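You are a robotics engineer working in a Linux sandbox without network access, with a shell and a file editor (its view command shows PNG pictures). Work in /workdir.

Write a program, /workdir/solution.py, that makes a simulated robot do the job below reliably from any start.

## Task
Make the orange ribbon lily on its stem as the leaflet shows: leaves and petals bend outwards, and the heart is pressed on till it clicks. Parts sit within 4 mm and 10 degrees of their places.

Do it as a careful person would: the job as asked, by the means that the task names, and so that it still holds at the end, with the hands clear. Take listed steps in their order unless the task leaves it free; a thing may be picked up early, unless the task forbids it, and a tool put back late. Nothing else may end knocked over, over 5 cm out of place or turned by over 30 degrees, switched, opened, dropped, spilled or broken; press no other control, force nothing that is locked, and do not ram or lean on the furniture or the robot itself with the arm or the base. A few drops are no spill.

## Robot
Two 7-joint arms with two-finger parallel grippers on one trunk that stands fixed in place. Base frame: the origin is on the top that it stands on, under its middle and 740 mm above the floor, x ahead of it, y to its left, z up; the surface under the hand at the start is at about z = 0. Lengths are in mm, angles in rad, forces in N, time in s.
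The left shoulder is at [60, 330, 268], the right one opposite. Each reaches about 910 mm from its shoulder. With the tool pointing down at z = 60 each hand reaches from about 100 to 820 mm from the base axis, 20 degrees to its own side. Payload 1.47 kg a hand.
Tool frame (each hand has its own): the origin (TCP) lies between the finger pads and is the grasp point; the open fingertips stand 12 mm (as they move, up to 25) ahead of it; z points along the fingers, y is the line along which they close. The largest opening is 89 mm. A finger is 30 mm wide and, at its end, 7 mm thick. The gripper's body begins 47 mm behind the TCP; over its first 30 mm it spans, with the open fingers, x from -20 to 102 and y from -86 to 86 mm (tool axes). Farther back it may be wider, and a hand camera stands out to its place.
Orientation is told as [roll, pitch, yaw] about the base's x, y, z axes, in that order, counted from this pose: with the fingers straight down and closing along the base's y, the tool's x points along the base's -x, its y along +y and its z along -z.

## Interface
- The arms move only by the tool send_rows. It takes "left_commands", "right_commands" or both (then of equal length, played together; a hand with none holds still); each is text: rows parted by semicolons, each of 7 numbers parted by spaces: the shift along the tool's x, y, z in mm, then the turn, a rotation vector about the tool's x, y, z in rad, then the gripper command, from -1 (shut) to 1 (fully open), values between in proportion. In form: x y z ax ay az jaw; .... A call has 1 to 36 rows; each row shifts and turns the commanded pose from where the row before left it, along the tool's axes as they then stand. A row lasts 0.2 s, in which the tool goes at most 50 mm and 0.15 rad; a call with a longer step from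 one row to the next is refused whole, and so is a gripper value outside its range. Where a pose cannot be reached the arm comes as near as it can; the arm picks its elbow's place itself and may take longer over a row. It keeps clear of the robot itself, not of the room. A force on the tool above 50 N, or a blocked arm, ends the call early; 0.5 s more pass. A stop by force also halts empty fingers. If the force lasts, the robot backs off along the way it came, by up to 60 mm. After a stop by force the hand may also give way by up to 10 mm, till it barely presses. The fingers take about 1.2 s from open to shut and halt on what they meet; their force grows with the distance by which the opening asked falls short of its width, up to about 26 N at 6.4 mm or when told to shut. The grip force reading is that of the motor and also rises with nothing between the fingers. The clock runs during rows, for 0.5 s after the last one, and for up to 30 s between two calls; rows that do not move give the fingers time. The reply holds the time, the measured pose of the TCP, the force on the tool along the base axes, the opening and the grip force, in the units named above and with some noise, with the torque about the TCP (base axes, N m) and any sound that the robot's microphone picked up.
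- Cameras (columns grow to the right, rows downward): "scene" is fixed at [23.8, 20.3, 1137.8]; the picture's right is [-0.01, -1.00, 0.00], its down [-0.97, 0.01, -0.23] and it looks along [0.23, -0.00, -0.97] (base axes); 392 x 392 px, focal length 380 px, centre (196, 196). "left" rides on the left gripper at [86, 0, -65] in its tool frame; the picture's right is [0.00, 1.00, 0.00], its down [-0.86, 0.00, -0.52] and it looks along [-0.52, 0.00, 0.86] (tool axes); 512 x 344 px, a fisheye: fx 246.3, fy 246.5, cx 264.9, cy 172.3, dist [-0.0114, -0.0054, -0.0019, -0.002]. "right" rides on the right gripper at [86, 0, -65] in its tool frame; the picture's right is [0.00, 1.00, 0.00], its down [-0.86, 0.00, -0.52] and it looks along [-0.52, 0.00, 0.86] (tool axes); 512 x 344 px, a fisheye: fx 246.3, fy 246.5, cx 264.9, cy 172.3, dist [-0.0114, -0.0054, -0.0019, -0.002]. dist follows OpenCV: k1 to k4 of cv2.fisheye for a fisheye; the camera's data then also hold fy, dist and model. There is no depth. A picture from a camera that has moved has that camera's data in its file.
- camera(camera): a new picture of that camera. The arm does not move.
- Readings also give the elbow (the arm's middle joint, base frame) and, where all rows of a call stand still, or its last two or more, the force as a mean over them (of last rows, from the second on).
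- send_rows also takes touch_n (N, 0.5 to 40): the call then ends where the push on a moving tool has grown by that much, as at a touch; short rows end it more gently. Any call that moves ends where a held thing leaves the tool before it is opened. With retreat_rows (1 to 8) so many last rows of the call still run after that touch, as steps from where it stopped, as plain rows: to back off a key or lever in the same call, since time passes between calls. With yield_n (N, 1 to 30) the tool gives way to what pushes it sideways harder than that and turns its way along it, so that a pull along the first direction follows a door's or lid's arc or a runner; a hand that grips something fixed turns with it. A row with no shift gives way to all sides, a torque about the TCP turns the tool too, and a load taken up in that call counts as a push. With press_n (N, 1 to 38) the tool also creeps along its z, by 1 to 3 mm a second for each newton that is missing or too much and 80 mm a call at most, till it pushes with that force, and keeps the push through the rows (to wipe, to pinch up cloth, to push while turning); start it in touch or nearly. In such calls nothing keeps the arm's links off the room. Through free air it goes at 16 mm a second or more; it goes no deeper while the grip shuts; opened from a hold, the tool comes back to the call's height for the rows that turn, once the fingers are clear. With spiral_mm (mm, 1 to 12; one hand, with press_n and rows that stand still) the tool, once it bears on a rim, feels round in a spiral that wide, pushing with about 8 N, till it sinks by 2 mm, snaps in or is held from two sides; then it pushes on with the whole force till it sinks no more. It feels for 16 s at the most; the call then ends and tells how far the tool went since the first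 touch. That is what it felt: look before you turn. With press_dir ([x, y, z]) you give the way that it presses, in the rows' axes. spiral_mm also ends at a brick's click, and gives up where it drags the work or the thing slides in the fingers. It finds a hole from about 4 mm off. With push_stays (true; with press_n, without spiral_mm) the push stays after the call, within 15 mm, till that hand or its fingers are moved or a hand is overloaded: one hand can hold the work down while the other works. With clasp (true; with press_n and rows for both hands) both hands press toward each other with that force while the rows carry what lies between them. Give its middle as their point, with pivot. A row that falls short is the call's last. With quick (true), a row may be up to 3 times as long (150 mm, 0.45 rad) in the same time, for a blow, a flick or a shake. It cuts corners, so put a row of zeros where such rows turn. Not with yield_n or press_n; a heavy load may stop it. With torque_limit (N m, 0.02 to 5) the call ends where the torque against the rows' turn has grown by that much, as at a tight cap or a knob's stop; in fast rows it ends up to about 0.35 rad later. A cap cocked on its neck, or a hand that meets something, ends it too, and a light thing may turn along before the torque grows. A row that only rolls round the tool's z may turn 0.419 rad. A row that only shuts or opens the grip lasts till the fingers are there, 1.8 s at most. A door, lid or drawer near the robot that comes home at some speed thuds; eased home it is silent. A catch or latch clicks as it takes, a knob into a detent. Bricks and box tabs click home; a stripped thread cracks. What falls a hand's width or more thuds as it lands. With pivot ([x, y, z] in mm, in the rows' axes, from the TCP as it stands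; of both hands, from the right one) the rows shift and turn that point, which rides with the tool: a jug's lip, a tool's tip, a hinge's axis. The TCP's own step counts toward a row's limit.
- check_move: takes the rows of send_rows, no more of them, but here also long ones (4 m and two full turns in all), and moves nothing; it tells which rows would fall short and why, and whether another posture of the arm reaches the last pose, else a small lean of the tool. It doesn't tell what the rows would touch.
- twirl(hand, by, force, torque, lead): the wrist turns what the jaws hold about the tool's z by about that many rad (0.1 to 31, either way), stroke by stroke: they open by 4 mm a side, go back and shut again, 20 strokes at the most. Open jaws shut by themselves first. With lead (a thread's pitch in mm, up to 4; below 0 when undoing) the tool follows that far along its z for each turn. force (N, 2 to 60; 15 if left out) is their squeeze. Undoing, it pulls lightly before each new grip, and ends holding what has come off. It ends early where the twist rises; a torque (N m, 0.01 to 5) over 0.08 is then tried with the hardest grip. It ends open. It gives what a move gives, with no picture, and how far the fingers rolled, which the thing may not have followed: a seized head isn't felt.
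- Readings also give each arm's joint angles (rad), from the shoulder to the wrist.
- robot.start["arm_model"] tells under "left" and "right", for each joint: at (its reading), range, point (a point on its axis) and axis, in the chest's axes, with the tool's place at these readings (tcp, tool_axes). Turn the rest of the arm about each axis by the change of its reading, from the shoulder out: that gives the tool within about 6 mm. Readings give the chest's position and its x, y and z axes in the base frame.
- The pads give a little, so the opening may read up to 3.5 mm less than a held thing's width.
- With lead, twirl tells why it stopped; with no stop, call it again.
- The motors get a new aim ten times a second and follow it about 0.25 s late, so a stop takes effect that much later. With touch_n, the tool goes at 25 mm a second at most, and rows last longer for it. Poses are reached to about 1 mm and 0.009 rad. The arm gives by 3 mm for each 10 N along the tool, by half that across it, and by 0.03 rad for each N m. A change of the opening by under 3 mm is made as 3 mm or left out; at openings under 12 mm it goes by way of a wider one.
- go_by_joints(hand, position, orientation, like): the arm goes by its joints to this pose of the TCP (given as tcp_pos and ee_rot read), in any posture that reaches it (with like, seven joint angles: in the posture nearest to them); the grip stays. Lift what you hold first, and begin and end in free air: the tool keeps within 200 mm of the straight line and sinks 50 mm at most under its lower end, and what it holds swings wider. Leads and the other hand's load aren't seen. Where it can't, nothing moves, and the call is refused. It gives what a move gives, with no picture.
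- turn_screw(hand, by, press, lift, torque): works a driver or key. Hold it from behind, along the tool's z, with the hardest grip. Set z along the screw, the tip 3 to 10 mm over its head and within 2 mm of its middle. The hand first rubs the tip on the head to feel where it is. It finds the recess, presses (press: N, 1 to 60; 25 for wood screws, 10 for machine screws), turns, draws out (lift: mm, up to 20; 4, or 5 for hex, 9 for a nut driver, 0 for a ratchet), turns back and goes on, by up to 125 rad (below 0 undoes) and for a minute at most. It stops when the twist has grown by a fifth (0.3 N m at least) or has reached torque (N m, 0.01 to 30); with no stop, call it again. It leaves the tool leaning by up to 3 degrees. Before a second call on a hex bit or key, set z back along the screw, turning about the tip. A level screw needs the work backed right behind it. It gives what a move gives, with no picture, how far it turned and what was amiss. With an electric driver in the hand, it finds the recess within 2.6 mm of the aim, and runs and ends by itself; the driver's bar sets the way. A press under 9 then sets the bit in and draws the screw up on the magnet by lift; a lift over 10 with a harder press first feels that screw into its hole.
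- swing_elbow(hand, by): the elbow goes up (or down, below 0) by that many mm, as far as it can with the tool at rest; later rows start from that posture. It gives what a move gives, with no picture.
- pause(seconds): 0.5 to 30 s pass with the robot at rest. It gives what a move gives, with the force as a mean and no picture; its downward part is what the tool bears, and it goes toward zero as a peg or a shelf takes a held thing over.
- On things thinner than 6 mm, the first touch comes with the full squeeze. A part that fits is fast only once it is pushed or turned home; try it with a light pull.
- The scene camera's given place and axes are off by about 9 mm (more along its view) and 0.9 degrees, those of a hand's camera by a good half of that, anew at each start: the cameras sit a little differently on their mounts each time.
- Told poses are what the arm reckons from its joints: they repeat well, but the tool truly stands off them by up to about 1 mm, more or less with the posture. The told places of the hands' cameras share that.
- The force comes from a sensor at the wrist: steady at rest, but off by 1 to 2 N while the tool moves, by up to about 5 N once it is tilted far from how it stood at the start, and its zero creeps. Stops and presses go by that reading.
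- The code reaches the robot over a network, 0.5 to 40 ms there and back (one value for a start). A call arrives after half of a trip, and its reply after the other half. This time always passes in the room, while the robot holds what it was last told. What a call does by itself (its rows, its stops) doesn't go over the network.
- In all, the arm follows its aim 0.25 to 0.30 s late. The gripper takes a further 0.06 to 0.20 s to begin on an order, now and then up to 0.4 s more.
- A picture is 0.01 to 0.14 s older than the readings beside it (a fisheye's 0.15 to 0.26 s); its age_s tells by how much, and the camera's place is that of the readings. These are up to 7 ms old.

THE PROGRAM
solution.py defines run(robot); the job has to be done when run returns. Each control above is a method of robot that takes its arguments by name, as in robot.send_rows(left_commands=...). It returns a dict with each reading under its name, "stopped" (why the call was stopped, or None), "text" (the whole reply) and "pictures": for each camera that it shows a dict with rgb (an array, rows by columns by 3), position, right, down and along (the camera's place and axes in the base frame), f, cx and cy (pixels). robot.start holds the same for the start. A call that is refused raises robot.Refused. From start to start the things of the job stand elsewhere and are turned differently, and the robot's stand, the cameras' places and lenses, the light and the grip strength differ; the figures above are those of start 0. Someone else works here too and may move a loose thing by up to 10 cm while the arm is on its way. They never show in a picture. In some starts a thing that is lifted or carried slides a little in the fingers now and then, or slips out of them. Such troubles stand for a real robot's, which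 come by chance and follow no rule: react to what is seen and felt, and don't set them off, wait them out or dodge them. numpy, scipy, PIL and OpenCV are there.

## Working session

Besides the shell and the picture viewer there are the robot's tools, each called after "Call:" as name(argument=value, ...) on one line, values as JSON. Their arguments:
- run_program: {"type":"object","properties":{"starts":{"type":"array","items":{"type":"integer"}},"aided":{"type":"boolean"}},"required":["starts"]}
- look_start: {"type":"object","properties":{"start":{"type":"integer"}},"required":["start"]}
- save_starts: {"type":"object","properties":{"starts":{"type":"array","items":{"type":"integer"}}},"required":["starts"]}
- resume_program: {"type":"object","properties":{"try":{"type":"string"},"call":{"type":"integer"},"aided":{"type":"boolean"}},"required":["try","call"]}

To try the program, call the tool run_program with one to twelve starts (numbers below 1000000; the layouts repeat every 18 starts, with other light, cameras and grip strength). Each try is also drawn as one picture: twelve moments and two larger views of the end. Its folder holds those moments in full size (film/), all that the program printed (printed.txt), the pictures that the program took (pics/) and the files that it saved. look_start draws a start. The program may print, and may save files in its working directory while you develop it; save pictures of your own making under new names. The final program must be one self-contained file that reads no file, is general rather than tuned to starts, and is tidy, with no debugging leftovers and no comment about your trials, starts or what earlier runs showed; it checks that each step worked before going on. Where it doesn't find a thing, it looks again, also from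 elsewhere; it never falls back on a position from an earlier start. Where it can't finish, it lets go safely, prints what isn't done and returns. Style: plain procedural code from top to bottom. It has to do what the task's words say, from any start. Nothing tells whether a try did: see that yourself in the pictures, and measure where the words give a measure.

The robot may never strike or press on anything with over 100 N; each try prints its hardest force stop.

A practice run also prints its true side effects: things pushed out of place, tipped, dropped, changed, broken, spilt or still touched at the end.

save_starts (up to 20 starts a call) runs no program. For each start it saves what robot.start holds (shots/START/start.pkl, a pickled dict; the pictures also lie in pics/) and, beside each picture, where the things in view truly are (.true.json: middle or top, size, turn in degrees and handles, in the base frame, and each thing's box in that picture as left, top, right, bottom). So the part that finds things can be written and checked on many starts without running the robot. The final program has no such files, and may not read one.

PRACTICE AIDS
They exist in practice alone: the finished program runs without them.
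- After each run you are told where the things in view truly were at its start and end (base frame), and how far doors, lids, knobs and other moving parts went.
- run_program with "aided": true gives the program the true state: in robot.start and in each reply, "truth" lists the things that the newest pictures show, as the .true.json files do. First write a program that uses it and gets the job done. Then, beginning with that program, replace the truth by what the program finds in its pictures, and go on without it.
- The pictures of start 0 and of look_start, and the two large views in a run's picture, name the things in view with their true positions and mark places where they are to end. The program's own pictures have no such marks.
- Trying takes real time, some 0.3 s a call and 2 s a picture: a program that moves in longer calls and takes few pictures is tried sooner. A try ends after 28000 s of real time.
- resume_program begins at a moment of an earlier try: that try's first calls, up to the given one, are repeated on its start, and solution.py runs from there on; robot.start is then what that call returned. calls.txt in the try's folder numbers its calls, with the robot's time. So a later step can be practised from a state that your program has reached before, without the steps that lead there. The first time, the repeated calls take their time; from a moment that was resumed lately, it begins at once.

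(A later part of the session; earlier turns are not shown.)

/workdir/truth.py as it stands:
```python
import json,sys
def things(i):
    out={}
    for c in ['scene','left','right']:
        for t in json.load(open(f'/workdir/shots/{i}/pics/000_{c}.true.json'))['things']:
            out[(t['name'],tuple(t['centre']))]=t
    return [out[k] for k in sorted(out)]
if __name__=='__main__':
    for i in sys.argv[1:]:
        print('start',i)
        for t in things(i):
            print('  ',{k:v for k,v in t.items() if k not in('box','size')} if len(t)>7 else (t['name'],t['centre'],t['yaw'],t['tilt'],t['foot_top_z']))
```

```bash
cd /workdir; ls; wc -l src/*.py; cat dev.py; cat t.py; cat mk.sh; cat x8.py; cat xdev.py
```

```text
ba.py
ba_006_start0_left.pkl
ba_006_start0_right.pkl
ba_006_start18_left.pkl
ba_006_start18_right.pkl
ba_left.pkl
ba_right.pkl
cache
dev.py
e1.py
e2.py
e3.py
e4.py
ed.py
fing.pkl
fv_006_start0_left.pkl
fv_006_start0_right.pkl
fv_006_start18_left.pkl
fv_006_start18_right.pkl
geo.py
lg.sh
mk.sh
mont.py
o1
o2
off.py
par0.pkl
par1.pkl
par2.pkl
par3.pkl
par_pot.pkl
par_rest.pkl
par_wide.pkl
pics
runs
shots
shp.py
shp2.py
shp3.py
sim.py
solution.py
src
src_old
st.py
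start0
sv.py
sw.py
sw2.py
sw3.py
t.py
t2.py
t3.py
t4.py
t5.py
t6.py
t7.py
t8.py
t9.py
truth.py
v
x1.py
x2.py
x3.py
x4.py
x5.py
x6.py
x7.py
x8.py
x9.py
xdev.py
xl2.py
xlib.py
    73 src/a_math.py
    67 src/b_mesh.py
   147 src/c_shapes.py
   194 src/d_vision.py
   108 src/e_arms.py
    93 src/f_room.py
   131 src/g_motion.py
   124 src/h_sight.py
   320 src/i_find.py
   300 src/j_plan.py
   222 src/k_route.py
    42 src/l_survey.py
   466 src/m_hands.py
  2287 total
import glob,pickle,time,os,sys
for f in sorted(glob.glob('/workdir/src/*.py')): exec(compile(open(f).read(),f,'exec'))
np.set_printoptions(precision=2,suppress=True,linewidth=170)
from truth import things as truth
class Fake:
    def camera(s,camera): return {'pictures':{camera:s.pic}}
def logdir(i): return f'/workdir/runs/{"007" if i==0 else "008" if i<10 else "009"}_start{i}'
def survey_views(i):
    r=Fake(); r.start=pickle.load(open(f'/workdir/shots/{i}/start.pkl','rb')); begin(r); build_shapes(); V=[]
    for tag,h,p,rd in pickle.load(open(logdir(i)+'/log.pkl','rb'))[0]:
        if tag=='survey': r.pic=p; STATE['reply']=rd; V.append(look(h))
    return V
def calibrated(i):
    V=survey_views(i); f=f'/workdir/cache/cal{i}.pkl'
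    if not os.path.exists(f):
        spots=calibrate(V)
        for h in HANDS: find_fingers(h,[v for v in V if v['hand']==h])
        pickle.dump((spots,[v['told'] for v in V],{h:STATE[h] for h in HANDS}),open(f,'wb'))
    spots,told,st=pickle.load(open(f,'rb')); STATE.update(st)
    for v,t in zip(V,told): v['told']=t; settle(v)
    return V,spots
def draw(view,things,size=70,scale=4,centre=None,standing=(),gamma=1,text=None):
    c=project(view,middle_of(things[0])) if centre is None else np.array(centre) if len(centre)==2 else project(view,np.array(centre))
    M=np.array([[1/scale,0,c[0]-size],[0,1/scale,c[1]-size]])
    im=cv2.warpAffine(255*(view['rgb']/255)**gamma,M,(int(2*size*scale),)*2,flags=cv2.INTER_CUBIC|cv2.WARP_INVERSE_MAP).clip(0,255).astype(np.uint8)[:,:,::-1].copy()
    for t in things:
        cover=np.concatenate([view['cover'],triangles_of([(s['shape'],s['T']) for s in list(things)+list(standing) if s is not t])])
        pts,n,pa,_=outline(t["shape"],t["T"],view,cover,[],2); uv=(project(view,apply(t['T'],pts))-c+size)*scale
        for u,k in zip(uv,pa): cv2.circle(im,tuple(np.round(u*8).astype(int)),5,(255,255,0) if k else (0,255,255),-1,cv2.LINE_AA,3)
    if text: cv2.putText(im,text,(2,12),0,.4,(255,255,255),1)
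    return im
def sheet(ims,out,cols):
    ims=list(ims)
    while len(ims)%cols: ims.append(ims[0]*0)
    cv2.imwrite(out,np.vstack([np.hstack(ims[i:i+cols]) for i in range(0,len(ims),cols)]))
DEBUG=False
PARTS=['long leaf']*2+['short leaf']*2+['large ring','small ring']+['wide petal']*6+['upright petal']*4+['heart']
def scene(i):
    V,spots=calibrated(i); f=f'/workdir/cache/sc{i}.pkl'; THINGS.clear()
    if not os.path.exists(f):
        T=[find_pot(V)]+find_racks(V); pickle.dump([(t['kind'],t['T']) for t in T],open(f,'wb'))
    THINGS.extend(thing_at(*t) for t in pickle.load(open(f,'rb')))
    level=np.mean([t['T'][2,3] for t in THINGS])
    for h in HANDS: STATE[h]['shift']=STATE[h]['shift']-level*Z
    for t in THINGS: t['T'][2,3]-=level
    for v in V: settle(v)
    find_furniture(V,spots-level*Z)
    return V
NAME={'long':'long leaf','shor':'short leaf','larg':'large ring','smal':'small ring','wide':'wide petal','upri':'upright petal','flow':'pot'}
def compare(i):
    bad=[]
    for t in truth(i):
        k=NAME.get(t['name'][:4],'heart'); c=[p for p in THINGS if p['kind']==k]
        if not c: bad.append(('missing',k,t['centre'])); continue
        p=min(c,key=lambda p:np.linalg.norm(middle_of(p)-t['centre'])); R=p['T'][:3,:3]
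        d=np.linalg.norm(middle_of(p)-t['centre']); tilt=np.degrees(np.arccos(R[2,2])); yaw=np.degrees(np.arctan2(R[1,0],R[0,0])); per=360 if k in BLADES else {'pot':180,'large ring':60,'small ring':90}.get(k,.1)
        dy=(yaw-t['yaw']-45*(k=='small ring')+per/2)%per-per/2
        if d>4 or abs(tilt-t['tilt'])>5 or abs(dy)>5: bad.append((k,t['centre'],round(d,1).item(),t['tilt'],round(tilt),round(dy),round(p.get('support',1),2)))
    return bad
def world(i):
    V=scene(i); THINGS.extend(thing_at(*t) for t in pickle.load(open(f'/workdir/cache/parts{i}.pkl','rb')))
    for p in THINGS[3:]:
        W=apply(p['T'],p['shape']['V']); 
        if abs(W[:,2].min())<2.5: p['T'][2,3]-=W[:,2].min()-.3
        if p['kind']=='heart': p['T']=frame(p['T'][:3,3],p['T'][:3,2],Z)
    mark_solids(); SOLIDS.pop('unknown')
    if not GRASPS: build_grasps()
    return V
from dev import *
ang=lambda T: round(np.degrees(np.arccos(-T[2,2])))
for i in map(int,sys.argv[1:]):
    t=time.time(); V=world(i); out=[]
    if i==0: print({k:len(g) for k,g in GRASPS.items()},time.time()-t)
    todo=sorted(THINGS[3:],key=lambda p:(PARTS.index(p['kind']),p['T'][2,2]>.99))
    for p in todo:
        pl=plan_pick(p,HANDS); seat=seats_for(p['kind'])[0]
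        tag=p['kind'][:3]+('^' if p['T'][2,2]>.99 else '')
        if pl and 'seat' in pl: out.append(f"{tag}:{pl['hand'][0]}{pl['cost']:.0f}/{ang(p['T']@pl['tool'])}/{ang(pl['seat']['T']@pl['tool'])}"); seat=pl['seat']
        elif pl:
            h=pl['hand']; STATE[h]['load']=p,inverse(pl['tool']); STATE['reply'][h+'_opening']=pl['width']; M=plan_meeting(h)
            grasps=GRASPS[p['kind']]; room=room_between(grasp_now(h),grasps); sec=handiest(placings(p,[g for g,r in zip(grasps,room) if r>2]),[other(h)])
            out.append(f"{tag}:H{h[0]}{pl['cost']:.0f}/{ang(p['T']@pl['tool'])}/w{pl['width']:.0f}"+(f"/m{M[0][:3,3].astype(int).tolist()}" if M else '/NOMEET')+(f"/{sec['cost']:.0f}" if sec else '/NOSEC')); seat=sec['seat'] if sec else seat
            STATE[h]['load']=None
        else: out.append(f"{tag}:NONE@{middle_of(p).round()}")
        p['T']=seat['T']@(spin(Y,2) if p['kind'] in BLADES else pose()); p['home']=True
    print(i,round(time.time()-t),*[o.replace(' ','') for o in out],flush=True)
cd /workdir; cat src/*.py xdev.py $1 > solution.py; python -m pyflakes solution.py 2>/dev/null | head
LIMIT.update(fail=5,time=3300)
if os.getcwd().endswith(('start4','start5','start8','start14')): LIMIT['skip']=('long leaf','short leaf','wide petal')


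# dev overlay
import pickle,sys,time,os,traceback
DEBUG=True
np.set_printoptions(precision=2,suppress=True,linewidth=250)
LAST=[]; SWINGS=[]
T0=time.time(); LIMIT={'fail':6,'time':4000}; COUNT={'rounds':0,'done':0}
class Enough(Exception): pass
def note(*a):
    with open('log.txt','a') as f: print(f"{STATE['robot'].n:5d} {time.time()-T0:5.0f}",*a,file=f)
class Counted:
    def __init__(s,r): s.r=r; s.n=0; s.start=r.start; s.Refused=r.Refused
    def __getattr__(s,k):
        f=getattr(s.r,k)
        def g(**a):
            s.n+=1
            try: out=f(**a)
            except s.Refused as e: s.n-=1; note('   REFUSED',k,str(e)[:120]); raise
            if out.get('stopped'): note('   STOPPED',k,out['stopped'][:140])
            snd=[l for l in out.get('text','').split('\n') if 'sound' in l.lower() or 'heard' in l.lower()]
            if snd: note('   SOUND',snd)
            return out
        return g
def slim(v): return {k:(x.astype(np.uint8) if k=='rgb' else x) for k,x in v.items() if k not in('paint','open')}
def bare(ts): return [{k:x for k,x in t.items() if k!='shape'} for t in ts]
def shot(name,views,things,standing,centre=None):
    os.makedirs('shots',exist_ok=True)
    views=LAST if name=='measure' else views
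    pickle.dump(([slim(v) for v in views],bare(things),bare(standing),centre),open(next(f for k in range(99) for f in [f"shots/{STATE['robot'].n:05d}_{name}{k or ''}.pkl"] if not os.path.exists(f)),'wb'))
def checkpoint(name):
    os.makedirs('cp',exist_ok=True)
    open(f'cp/{name}.pkl','wb').write(pickle.dumps(({k:v for k,v in STATE.items() if k not in('robot','reply','arm costs')},{k:v for k,v in STATE['reply'].items() if k!='pictures'},bare(THINGS),SOLIDS,ARMS,STATE['robot'].n)))
def restore(robot,path):
    st,reply,th,so,ar,n=pickle.load(open(path,'rb')); build_shapes(); build_grasps()
    STATE.update(st); STATE.update({'robot':robot,'reply':reply,'arm costs':{}}); robot.n=n; THINGS[:]=[dict(t,shape=SHAPES[t['kind']]) for t in th]; SOLIDS.update(so); ARMS.update(ar)
def progress(to_do):
    to_do[:]=[k for k in to_do if k not in LIMIT.get('skip',())]
    checkpoint(f"{STATE['robot'].n:05d}"); COUNT.setdefault('first',len(to_do)); COUNT['done']=17-len(to_do)
    if COUNT['rounds']-(COUNT['first']-len(to_do))>=LIMIT['fail'] or time.time()-T0>LIMIT['time'] or 17-len(to_do)>=LIMIT.get('parts',99): raise Enough()
    COUNT['rounds']+=1
_go=go
def go(hand,T,onward=()):
    ok=_go(hand,T,onward)
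    if not ok: note('   no way',hand,sys._getframe(1).f_code.co_name,T[:3,3],T[:3,2])
    return ok
_run=run
def guarded(f,*a):
    try: f(*a)
    except Enough: print('enough')
    except Exception: note(traceback.format_exc()); print(traceback.format_exc()[-300:])
    pickle.dump(SWINGS,open('swings.pkl','wb')); print('refused',sum(s[3] is None for s in SWINGS),'of',len(SWINGS),end=' ')
    print('home',sum(t['home'] for t in THINGS)-1,'rounds',COUNT['rounds'],'calls',STATE['robot'].n,'real',round(time.time()-T0))
def run(robot): guarded(_run,Counted(robot))
```

```bash
cd /workdir; sed -i 's/spots,told,st=pickle.load(open(f,.rb.)); STATE.update(st)/spots,told,st=pickle.load(open(f,"rb")); [STATE[h].update(st[h]) for h in HANDS]/' dev.py; export OMP_NUM_THREADS=1 OPENBLAS_NUM_THREADS=1; (python t.py 0 1 2 3 4 5 6 7 8 > o1 2>&1 &) ; (python t.py 9 10 11 12 13 14 15 16 17 > o2 2>&1 &); cat src/a_math.py src/b_mesh.py src/c_shapes.py src/d_vision.py
```

```text
import functools
import itertools

import cv2
import numpy as np
from scipy import ndimage
from scipy.interpolate import CubicSpline
from scipy.sparse.csgraph import connected_components
from scipy.spatial import cKDTree
from scipy.spatial.transform import Rotation

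HANDS = ("left", "right")
X, Y, Z = np.eye(3)
DOWN = np.diag([-1.0, 1.0, -1.0])


# ---------------------------------------------------------------- poses (4 x 4 matrices, mm and rad)

def unit(v):
    return v / (np.linalg.norm(v, axis=-1, keepdims=True) + 1e-12)


def turn(vector):
    return Rotation.from_rotvec(vector).as_matrix()


def turn_vector(R):
    return Rotation.from_matrix(R).as_rotvec()


def pose(p=(0, 0, 0), R=np.eye(3)):
    T = np.eye(4)
    T[:3, :3], T[:3, 3] = R, p
    return T


def spin(axis, degrees):
    return pose(R=turn(axis * np.radians(degrees)))


def inverse(T):
    return pose(-T[:3, :3].T @ T[:3, 3], T[:3, :3].T)


def apply(T, points):
    return np.asarray(points) @ T[:3, :3].T + T[:3, 3]


def shifted(T, by):
    return pose(T[:3, 3] + by, T[:3, :3])


def frame(p, z, x):
    """The pose at p whose z axis is z and whose x axis lies as near to x as it can."""
    z = unit(np.asarray(z, float))
    y = unit(np.cross(z, x))
    return pose(p, np.column_stack([np.cross(y, z), y, z]))


def gap(A, B):
    """Distance in mm and angle in degrees between two poses."""
    angle = np.linalg.norm(turn_vector(A[:3, :3].T @ B[:3, :3]))
    return np.linalg.norm(A[:3, 3] - B[:3, 3]), np.degrees(angle)


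def angle_about(axis, a, b):
    """The turn about the axis that takes the direction a to the direction b."""
    flat = np.sum(a * b, -1) - np.sum(a * axis, -1) * np.sum(b * axis, -1)
    return np.arctan2(np.sum(np.cross(a, b) * axis, -1), flat)


def times(R, v):
    return (R @ v[..., None])[..., 0]


# ---------------------------------------------------------------- meshes

PLAIN, RED, GREEN, BLACK, CLAY = range(5)


def loft(loops, paint, closed=True):
    """The skin over a row of loops of points; closed ones run counter-clockwise and are capped."""
    loops = np.array(loops, float)
    n, m = loops.shape[:2]
    index = np.arange(n * m).reshape(n, m)
    if closed:
        index = np.column_stack([index, index[:, 0]])
    a, b, c, d = (k.ravel() for k in (index[:-1, :-1], index[:-1, 1:], index[1:, 1:], index[1:, :-1]))
    faces = [np.column_stack([a, b, c]), np.column_stack([a, c, d])]
    if closed:
        fan = np.column_stack([np.zeros(m - 2, int), np.arange(1, m - 1), np.arange(2, m)])
        faces += [fan[:, ::-1], fan + (n - 1) * m]
    faces = np.vstack(faces)
    return loops.reshape(-1, 3), faces, np.full(len(faces), paint)


def oblong(x, y, half_x, half_y, z):
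    return [[x + i * half_x, y + j * half_y, z] for i, j in ((1, -1), (1, 1), (-1, 1), (-1, -1))]


def box(low, high, paint=PLAIN):
    (x, y, _), (half_x, half_y, _) = np.add(low, high) / 2, np.subtract(high, low) / 2
    return loft([oblong(x, y, half_x, half_y, z) for z in (low[2], high[2])], paint)


def polygon(radius, z, corners, phase=0.0):
    angle = 2 * np.pi * (np.arange(corners) + phase) / corners
    return np.column_stack([radius * np.cos(angle), radius * np.sin(angle), np.full(corners, z)])


def lathe(profile, paint, corners=24, phase=0.0):
    return loft([polygon(radius, z, corners, phase) for radius, z in profile], paint)


def mark(loop, paint=PLAIN):
    """A flat patch, such as the mouth of a hole."""
    m = len(loop)
    faces = np.column_stack([np.zeros(m - 2, int), np.arange(1, m - 1), np.arange(2, m)])
    return np.array(loop, float), faces, np.full(m - 2, paint)


def placed(T, piece):
    return apply(T, piece[0]), piece[1], piece[2]


def mesh(pieces):
    """Join pieces, and list each edge with the faces on its two sides."""
    first = np.cumsum([0] + [len(piece[0]) for piece in pieces])
    V = np.vstack([piece[0] for piece in pieces])
    F = np.vstack([piece[1] + k for piece, k in zip(pieces, first)])
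    paint = np.concatenate([piece[2] for piece in pieces])
    normal = unit(np.cross(V[F[:, 1]] - V[F[:, 0]], V[F[:, 2]] - V[F[:, 0]]))
    pairs = np.sort(F[:, [0, 1, 1, 2, 2, 0]].reshape(-1, 2), 1)
    key = pairs[:, 0] * len(V) + pairs[:, 1]
    one = np.unique(key, return_index=True)[1]
    other = len(key) - 1 - np.unique(key[::-1], return_index=True)[1]
    sides = np.column_stack([one, other]) // 3
    crease = np.sum(normal[sides[:, 0]] * normal[sides[:, 1]], 1) < 0.62
    return dict(V=V, F=F, paint=paint, normal=normal, centroid=V[F].mean(1), edges=pairs[one], sides=sides,
                rim=one == other, crease=crease, middle=(V.min(0) + V.max(0)) / 2)


# ---------------------------------------------------------------- the shapes of the things

PARTS = (["long leaf"] * 2 + ["short leaf"] * 2 + ["large ring", "small ring"] + ["wide petal"] * 6
         + ["upright petal"] * 4 + ["heart"])
# Length, bend at the root and at the tip in degrees, and half widths at the stations along the midrib.
STATIONS = (0, 0.1, 0.28, 0.5, 0.72, 0.9, 1)
BLADES = {"long leaf": (87.0, 23.9, 68.2, (4.0, 8.05, 12.13, 13.1, 9.8, 4.45, 0.45)),
          "short leaf": (50.6, 39.7, 77.9, (3.7, 6.8, 9.9, 10.6, 8.03, 3.8, 0.68)),
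          "wide petal": (64.8, 38.7, 76.6, (3.8, 8.9, 13.85, 15.12, 11.4, 5.28, 0.6)),
          "upright petal": (54.9, 17.3, 31.8, (3.6, 7.65, 11.25, 12.1, 9.1, 4.25, 0.6))}
# Radius, number of slots, their distance from the axis, and the radius of the hole's corners.
RINGS = {"large ring": (23.0, 6, 17.95, 5.4), "small ring": (14.5, 4, 10.15, 4.7)}
BUD = ((5.6, 19.0), (9.1, 24.0), (11.3, 29.5), (12.3, 35.0), (11.4, 38.0), (9.3, 40.2))
# To the touch the heart's bud is a ball.
BALL_RADIUS, BALL_MIDDLE = 11.7, 33.5
RACK_SLOTS = {"wide rack": [(x, y) for x in (-35, 50) for y in (-75, 0, 75)],
              "mixed rack": [(x, y) for x in (-45, 40) for y in (-87, -29, 29, 87)]}
RACK_HALF, RACK_HOLE = (128.0, 115.0), (-102, 0)
TAB, SLOT_DEPTH, RING_HEIGHT, RACK_HEIGHT = 11.0, 10.0, 13.0, 14.0
# The leaves' sockets by their turns about the stem: distance from it, bottom and top.
SOCKETS = {0: (20, 40.4, 53.4), 90: (7.1, 72.7, 85.5)}
SHOULDER, PIN_FOOT, PIN_TOP = 135.5, 160.6, 171.0
SHAPES = {}


def blade_point(kind, along, across):
    """Points of a blade (along: 0 to 1, across: -1 to 1); its tab stands on the origin and it bends towards x."""
    length, root, tip, widths = BLADES[kind]
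    root, tip = np.radians([root, tip])
    angle = root + (tip - root) * along
    radius = length / (tip - root)
    half = CubicSpline(STATIONS, widths)(along)
    cup = 0.26 * half * np.abs(across) ** 1.8
    x = radius * (np.cos(root) - np.cos(angle)) - cup * np.cos(angle)
    z = radius * (np.sin(angle) - np.sin(root)) + cup * np.sin(angle) + 18.3
    return np.stack(np.broadcast_arrays(x, half * across, z), -1)


def blade_pieces(kind):
    paint = GREEN if "leaf" in kind else RED
    along = (1 - np.cos(np.linspace(0, np.pi, 19))) / 4 + np.linspace(0, 0.5, 19)
    collar = [polygon(size, z, 12) * (2.0, 3.7, 1) for size, z in ((1, TAB), (1, 17.7), (0.4, 19.9))]
    return [loft(blade_point(kind, along[:, None], np.linspace(-1, 1, 7)), paint, False),
            loft(collar, paint), box((-1.2, -3, 0), (1.2, 3, TAB), GREEN)]


def ring_pieces(kind):
    radius, count, distance, hole = RINGS[kind]
    phase = 0.5 if count == 6 else 0
    top = RING_HEIGHT + 0.05
    pieces = [lathe([(radius - 2.3, 0), (radius, 3.1), (radius, RING_HEIGHT)], GREEN, 36),
              mark(polygon(hole, top, count, phase)), mark(polygon(hole, -0.05, count, phase)[::-1])]
    return pieces + [placed(spin(Z, 360 / count * k), mark(oblong(distance, 0, 1.95, 3.8, top))) for k in range(count)]


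def pot_pieces():
    pieces = [lathe([(53, 0), (62, 34.5), (62, 44.3), (56.8, 44.3), (56.8, 40.4)], CLAY, 48),
              lathe([(2.9, 40.4), (2.9, 127.3), (7, 133.9), (7, SHOULDER)], GREEN, 16),
              lathe([(4.65, SHOULDER), (4.65, 147.3)], GREEN, 6, 0.5),
              lathe([(3.75, 147.3), (3.75, PIN_FOOT)], GREEN, 4, 0.5),
              lathe([(2, PIN_FOOT), (2, PIN_TOP - 1), (1.2, PIN_TOP)], PLAIN, 12)]
    for angle in range(0, 360, 90):
        r, bottom, top = SOCKETS[angle % 180]
        pieces += [placed(spin(Z, angle), piece) for piece in
                   (box((r - 4.5, -6.15, bottom), (r + 4.5, 6.15, top)), mark(oblong(r, 0, 1.95, 3.75, top + 0.05)))]
    return pieces


def rack_pieces(kind):
    top = RACK_HEIGHT + 0.05
    pieces = [loft([oblong(0, 0, *RACK_HALF, z) for z in (0, RACK_HEIGHT)], PLAIN)]
    pieces += [mark(oblong(x, y, 1.9, 3.9, top)) for x, y in RACK_SLOTS[kind]]
    return pieces + [mark(polygon(5.8, top, 16) + (*RACK_HOLE, 0))] * (kind == "mixed rack")


def patches(shape, count=64):
    """A mesh cut down to a few spots of equal area, with their normals and paints."""
    corners = shape["V"][shape["F"]]
    area = np.linalg.norm(np.cross(corners[:, 1] - corners[:, 0], corners[:, 2] - corners[:, 0]), axis=1) / 2
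    area *= shape["paint"] != PLAIN
    face = np.searchsorted(np.cumsum(area), (np.arange(count) + 0.5) / count * area.sum())
    shares = np.random.default_rng(0).dirichlet((2, 2, 2), count)
    sheet = np.isin(face, np.flatnonzero(shape["sheet"]))
    return dict(points=np.einsum("nk,nkd->nd", shares, corners[face]), paint=shape["paint"][face],
                normal=shape["normal"][face] * np.where(sheet, 1, 0.5)[:, None] * area.sum() / count)


def surface_points(shape, spacing):
    """Points all over a mesh, about that far apart."""
    corners = shape["V"][shape["F"]]
    size = np.linalg.norm(corners - np.roll(corners, 1, 1), axis=2).max(1)
    counts = np.ceil(2 * size / spacing).astype(int)
    points = [shape["V"]]
    for count in np.unique(counts):
        shares = np.array([(i, j, count - i - j) for i in range(count + 1) for j in range(count + 1 - i)]) / count
        points.append((shares @ corners[counts == count]).reshape(-1, 3))
    points = np.vstack(points)
    return points[np.unique(np.round(points / spacing), axis=0, return_index=True)[1]]


def build_shapes():
    pieces = {kind: blade_pieces(kind) for kind in BLADES}
    pieces.update({kind: ring_pieces(kind) for kind in RINGS})
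    pieces["heart"] = [lathe([(5, 0), (5, 19.6)], GREEN, 16), lathe(BUD, RED, 16)]
    pieces["pot"] = pot_pieces()
    pieces.update({kind: rack_pieces(kind) for kind in RACK_SLOTS})
    for kind in pieces:
        shape = SHAPES[kind] = mesh(pieces[kind])
        if kind not in RACK_SLOTS:
            shape["sheet"] = np.arange(len(shape["F"])) < len(pieces[kind][0][1]) * (kind in BLADES)
            shape["points"], shape["patches"] = surface_points(shape, 2.0), patches(shape)
            shape["beads"] = surface_points(shape, 12.0)
            shape["colour"] = np.bincount(shape["patches"]["paint"]).argmax()
    ball = [(BALL_RADIUS * np.sin(angle), BALL_MIDDLE - BALL_RADIUS * np.cos(angle)) for angle in np.radians(range(30, 180, 12))]
    SHAPES["heart"]["points"] = surface_points(mesh([lathe([(5, 0), *ball], PLAIN, 24)]), 2.0)


def thing_at(kind, T):
    return dict(kind=kind, shape=SHAPES[kind], T=T, home=kind == "pot", failures=0)


def middle_of(thing):
    return apply(thing["T"], thing["shape"]["middle"])


def sample_points(thing):
    return apply(thing["T"], thing["shape"]["patches"]["points"][::4])


def fingertip(opening):
    """How far the fingertips stand ahead of the TCP: they swing forward as they shut."""
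    return np.sqrt(55 ** 2 - (opening / 2 - 9) ** 2) - 30


def gripper_boxes(opening):
    """Low and high corners of the boxes that make up a gripper, in its tool frame; the two fingers come first."""
    y, tip = opening / 2, fingertip(opening)
    finger = [((-16, y, tip - 38), (16, y + 7, tip)), ((-8, y, tip - 50), (8, y + 13, tip - 11)),
              ((-14, min(y, 10), tip - 75), (14, y + 24, tip - 36)), ((-8, 0, -70), (8, y + 47, tip - 52))]
    boxes = []
    for low, high in finger:
        boxes += [(low, high), ((low[0], -high[1], low[2]), (high[0], -low[1], high[2]))]
    boxes += [((-22, -53, -80), (29, 53, -46)), ((-38, -53, -150), (38, 53, -70)), ((-59, -16, -117), (0, 16, -79)),
              ((70, -17, -97), (112, 17, -56)), ((0, -12, -150), (100, 12, -85)), ((-42, -56, -280), (42, 42, -150))]
    return np.array(boxes, float)


# ---------------------------------------------------------------- pictures, and fitting meshes to their edges

EDGE_BIAS = 0.2


def project(view, points):
    """Pixels of points of the base frame in a fisheye picture."""
    P = (points - view["camera"][:3, 3]) @ view["camera"][:3, :3]
    r = np.hypot(P[..., 0], P[..., 1]) + 1e-9
    angle = np.arctan2(r, P[..., 2])
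    scale = angle * np.polyval(view["lens"], np.minimum(angle, 1.4) ** 2) / r
    return P[..., :2] * scale[..., None] * view["focal"] + view["centre"]


def rays(view, pixels):
    """Directions in the base frame along which these pixels look."""
    xy = (np.asarray(pixels, float) - view["centre"]) / view["focal"]
    r = np.linalg.norm(xy, axis=-1) + 1e-9
    angle = r
    for _ in range(5):
        angle = r / np.polyval(view["lens"], np.minimum(angle, 1.4) ** 2)
    P = np.concatenate([xy * (np.sin(angle) / r)[..., None], np.cos(angle)[..., None]], -1)
    return P @ view["camera"][:3, :3].T


def sample(image, pixels):
    pixels = pixels.astype(np.float32)
    return cv2.remap(image, pixels[..., 0], pixels[..., 1], cv2.INTER_LINEAR, borderMode=cv2.BORDER_REPLICATE)


def pixel_index(view, points):
    """Row and column of the pixels that show these points; points out of the picture land on its border."""
    height, width = view["rgb"].shape[:2]
    pixels = np.clip(project(view, points) + 0.5, 0, (width - 1, height - 1)).astype(int)
    return pixels[..., 1], pixels[..., 0]


def ramp(value, low, high):
    return np.clip((value - low) / (high - low), 0, 1)


def paints(rgb):
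    """For each paint, how much every pixel looks like it."""
    r, g, b = cv2.GaussianBlur(rgb, (0, 0), 0.6).transpose(2, 0, 1)
    red = ramp((r - 2 * g + b) / (r + g + 12), 0.07, 0.2) * ramp(r - g, 10, 22)
    light = np.maximum(r, g)
    ground = cv2.GaussianBlur(cv2.morphologyEx(light, cv2.MORPH_CLOSE, np.ones((15, 15))), (0, 0), 2)
    dark = ramp(light / (ground + 1), 0.72, 0.5) * (1 - red)
    black = np.maximum(ramp(light, 80, 50) * (1 - red), dark)
    green = np.maximum(ramp((g - np.maximum(r, b)) / (g + 12), 0.06, 0.2), 0.85 * dark)
    return np.dstack([0 * r, red, green, black, ramp((r - g) / (r + g + 12), 0.1, 0.2)]).astype(np.float32)


def inside_picture(view, pixels):
    height, width = view["rgb"].shape[:2]
    return (np.all((pixels > 3) & (pixels < (width - 4, height - 4)), -1)
            & (np.linalg.norm(pixels - view["centre"], axis=-1) < 248))


def crossings(eye, points, triangles):
    """For each line of sight through a point: does it cross a triangle at all, and does it before the point?"""
    if not len(triangles) or not len(points):
        return np.zeros(len(points), bool), np.zeros(len(points), bool)
    P, corners = points - eye, triangles - eye
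    axis = unit(unit(P).mean(0))
    cone = np.arccos(np.clip((unit(P) @ axis).min(), -1, 1))
    ways = unit(corners)
    span = np.linalg.norm(ways - np.roll(ways, 1, 1), axis=2).max(1)
    corners = corners[np.arccos(np.clip(ways @ axis, -1, 1)).min(1) < cone + 1.2 * span]
    planes = np.cross(corners, np.roll(corners, -1, 1))
    planes /= np.sum(planes[:, 0] * corners[:, 2], 1)[:, None, None] + 1e-9
    u, v, w = (P @ planes[:, k].T for k in range(3))
    crossed = (u > 0) & (v > 0) & (w > 0)
    before = u + v + w > 1 + 0.8 / np.linalg.norm(P, axis=1)[:, None]
    return crossed.any(1), (crossed & before).any(1)


def triangles_of(things):
    return np.concatenate([np.zeros((0, 3, 3))] + [apply(T, shape["V"])[shape["F"]] for shape, T in things])


def outline(shape, T, view, cover, alike, spacing):
    """Visible points on the edges of a mesh: in its frame, with their outward directions in the picture, their paints,
    and their worth, which is less in front of triangles of a like colour."""
    eye = view["camera"][:3, 3]
    facing = np.sum(shape["normal"] * (apply(inverse(T), eye) - shape["centroid"]), 1) > 0
    a, b = facing[shape["sides"]].T
    chosen = shape["rim"] | (a != b) | (shape["crease"] & a & b)
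    ends = shape["V"][shape["edges"][chosen]]
    face = np.where(a, *shape["sides"].T)[chosen]
    pixels = project(view, apply(T, ends))
    length = np.linalg.norm(pixels[:, 1] - pixels[:, 0], axis=1) + 1e-6
    total = np.cumsum(length)
    along = np.arange(spacing / 2, total[-1], spacing)
    k = np.searchsorted(total, along)
    way = ends[k, 1] - ends[k, 0]
    points = ends[k, 1] - way * ((total[k] - along) / length[k])[:, None]
    world = apply(T, points)
    out = unit(np.cross(way @ T[:3, :3].T, world - eye))
    out *= np.sign(np.sum(out * (world - apply(T, shape["centroid"][face[k]])), 1))[:, None]
    pixels = project(view, world)
    keep = inside_picture(view, pixels)
    backed, hidden = crossings(eye, world + 0.15 * out, triangles_of([(shape, T)]))
    keep &= ~hidden
    keep[keep] = ~crossings(eye, (world + 0.4 * out)[keep], cover)[1]
    tangent = unit(project(view, apply(T, points + 0.05 * unit(way))) - pixels)
    normal = tangent[:, ::-1] * (1, -1)
    normal *= np.sign(np.sum(normal * (project(view, world + 0.1 * out) - pixels), 1))[:, None]
    faint = crossings(eye, (world + 0.4 * out)[keep], alike)[0]
    paint = np.where(backed[keep] | faint, PLAIN, shape["paint"][face[k[keep]]])
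    return points[keep], normal[keep], paint, np.where(faint, 0.3, 1)


def find_edges(view, pixels, normal, paint, reach):
    """Along each normal the likeliest edge within reach: its offset in pixels, and how much to trust it."""
    steps = np.arange(-reach - 2, reach + 2.1, 0.5)
    line = pixels[:, None] + steps[:, None] * normal[:, None]
    side = normal[:, None, ::-1] * (0.7, -0.7)
    colour = (sample(view["rgb"], line + side) + sample(view["rgb"], line - side)) / 2
    slope = np.linalg.norm(colour[:, 4:] - colour[:, :-4] + colour[:, 3:-1] - colour[:, 1:-3], axis=2)
    rows = np.arange(len(pixels))
    painted = np.dstack([sample(view["paint"][..., :4], line), sample(view["paint"][..., 4], line)])[rows, :, paint]
    leaves = np.clip(painted[:, :-8] - painted[:, 8:], 0, 1)
    before, middle, after = slope[:, 1:-3], slope[:, 2:-2], slope[:, 3:-1]
    trust = np.where(paint[:, None] == PLAIN, 0.5, 0.15 + 0.85 * leaves) * middle / (middle + 40)
    trust *= (middle >= before) & (middle > after) & (middle > 12)
    k = np.argmax(trust * np.exp(-0.5 * (steps[4:-4] / (0.7 * reach)) ** 2), 1)
    before, middle, after = before[rows, k], middle[rows, k], after[rows, k]
    fraction = np.clip(0.5 * (before - after) / (before - 2 * middle + after - 1e-6), -0.5, 0.5)
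    return steps[4:-4][k] + 0.5 * fraction, trust[rows, k]


def fit(things, views, reaches, gives, standing=()):
    """Move the things till their edges lie on those in the pictures.

    Each give tells how far a thing may turn about and shift along the base axes (degrees, mm). Every camera may be off
    by its view's slack, and is moved too. Returns for each thing and view the number of edge points that were found and looked for."""
    count = 6 * len(things)
    stiffness = 1 / np.concatenate([*(np.r_[np.radians(give[:3]), give[3:]] for give in gives),
                                    np.repeat([view["slack"] for view in views], 3)]) ** 2
    total = np.zeros(len(stiffness))
    fixed = triangles_of([(thing["shape"], thing["T"]) for thing in standing])
    seen = np.zeros((len(things), len(views), 2))
    for reach in reaches:
        H, slope = np.diag(stiffness), -stiffness * total
        for i, thing in enumerate(things):
            rest = triangles_of([(rest["shape"], rest["T"]) for rest in things if rest is not thing])
            alike = triangles_of([(near["shape"], near["T"]) for near in standing
                                  if near["shape"].get("colour") == thing["shape"].get("colour") == RED])
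            for j, view in enumerate(views):
                cover = np.concatenate([fixed, rest, view["cover"]])
                points, normal, paint, worth = outline(thing["shape"], thing["T"], view, cover, alike, max(1.5, reach / 1.5))
                if not len(points):
                    seen[i, j] = 0
                    continue
                world = apply(thing["T"], points)
                pixels = project(view, world)
                gradient = np.sum((project(view, world + 0.01 * np.eye(3)[:, None]) - pixels) * normal, 2).T / 0.01
                offset, trust = find_edges(view, pixels - EDGE_BIAS * normal * (paint > 0)[:, None], normal, paint, reach)
                spread = max(0.4, reach / 3)
                weight = trust / (1 + (offset / spread) ** 2) ** 2 / spread ** 2
                if "focus" in thing:
                    weight /= 1 + (np.linalg.norm(points - thing["focus"], axis=1) / 30) ** 4
                J = np.hstack([np.cross(world - middle_of(thing), gradient), gradient, -gradient])
                rows = np.r_[6 * i:6 * i + 6, count + 3 * j:count + 3 * j + 3]
                H[np.ix_(rows, rows)] += J.T @ (J * weight[:, None])
                slope[rows] += J.T @ (weight * offset)
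                seen[i, j] = worth @ ((np.abs(offset) < 0.8) & (trust > 0.1)), worth.sum()
        step = np.linalg.solve(H, slope)
        total += step
        for thing, change in zip(things, step[:count].reshape(-1, 6)):
            middle = middle_of(thing)
            thing["T"] = pose(middle + change[3:], turn(change[:3])) @ pose(-middle) @ thing["T"]
        for view, change in zip(views, step[count:].reshape(-1, 3)):
            view["camera"] = shifted(view["camera"], change)
    if DEBUG: LAST[:] = views
    return seen


def support(seen):
    """The share of a thing's edge points that were found in the pictures."""
    found, sought = seen.reshape(-1, 2).sum(0)
    return found / (sought + 5)


def silhouette(view, triangles, grow=0):
    """The pixels that these triangles cover."""
    image = np.zeros(view["rgb"].shape[:2], np.uint8)
    ahead = unit(triangles - view["camera"][:3, 3]) @ view["camera"][:3, 2] > 0.15
    for corners in np.round(8 * project(view, triangles[ahead.all(1)])).astype(np.int32):
        cv2.fillConvexPoly(image, corners, 1, shift=3)
    return cv2.dilate(image, cv2.getStructuringElement(cv2.MORPH_ELLIPSE, (2 * grow + 1,) * 2)) > 0
```

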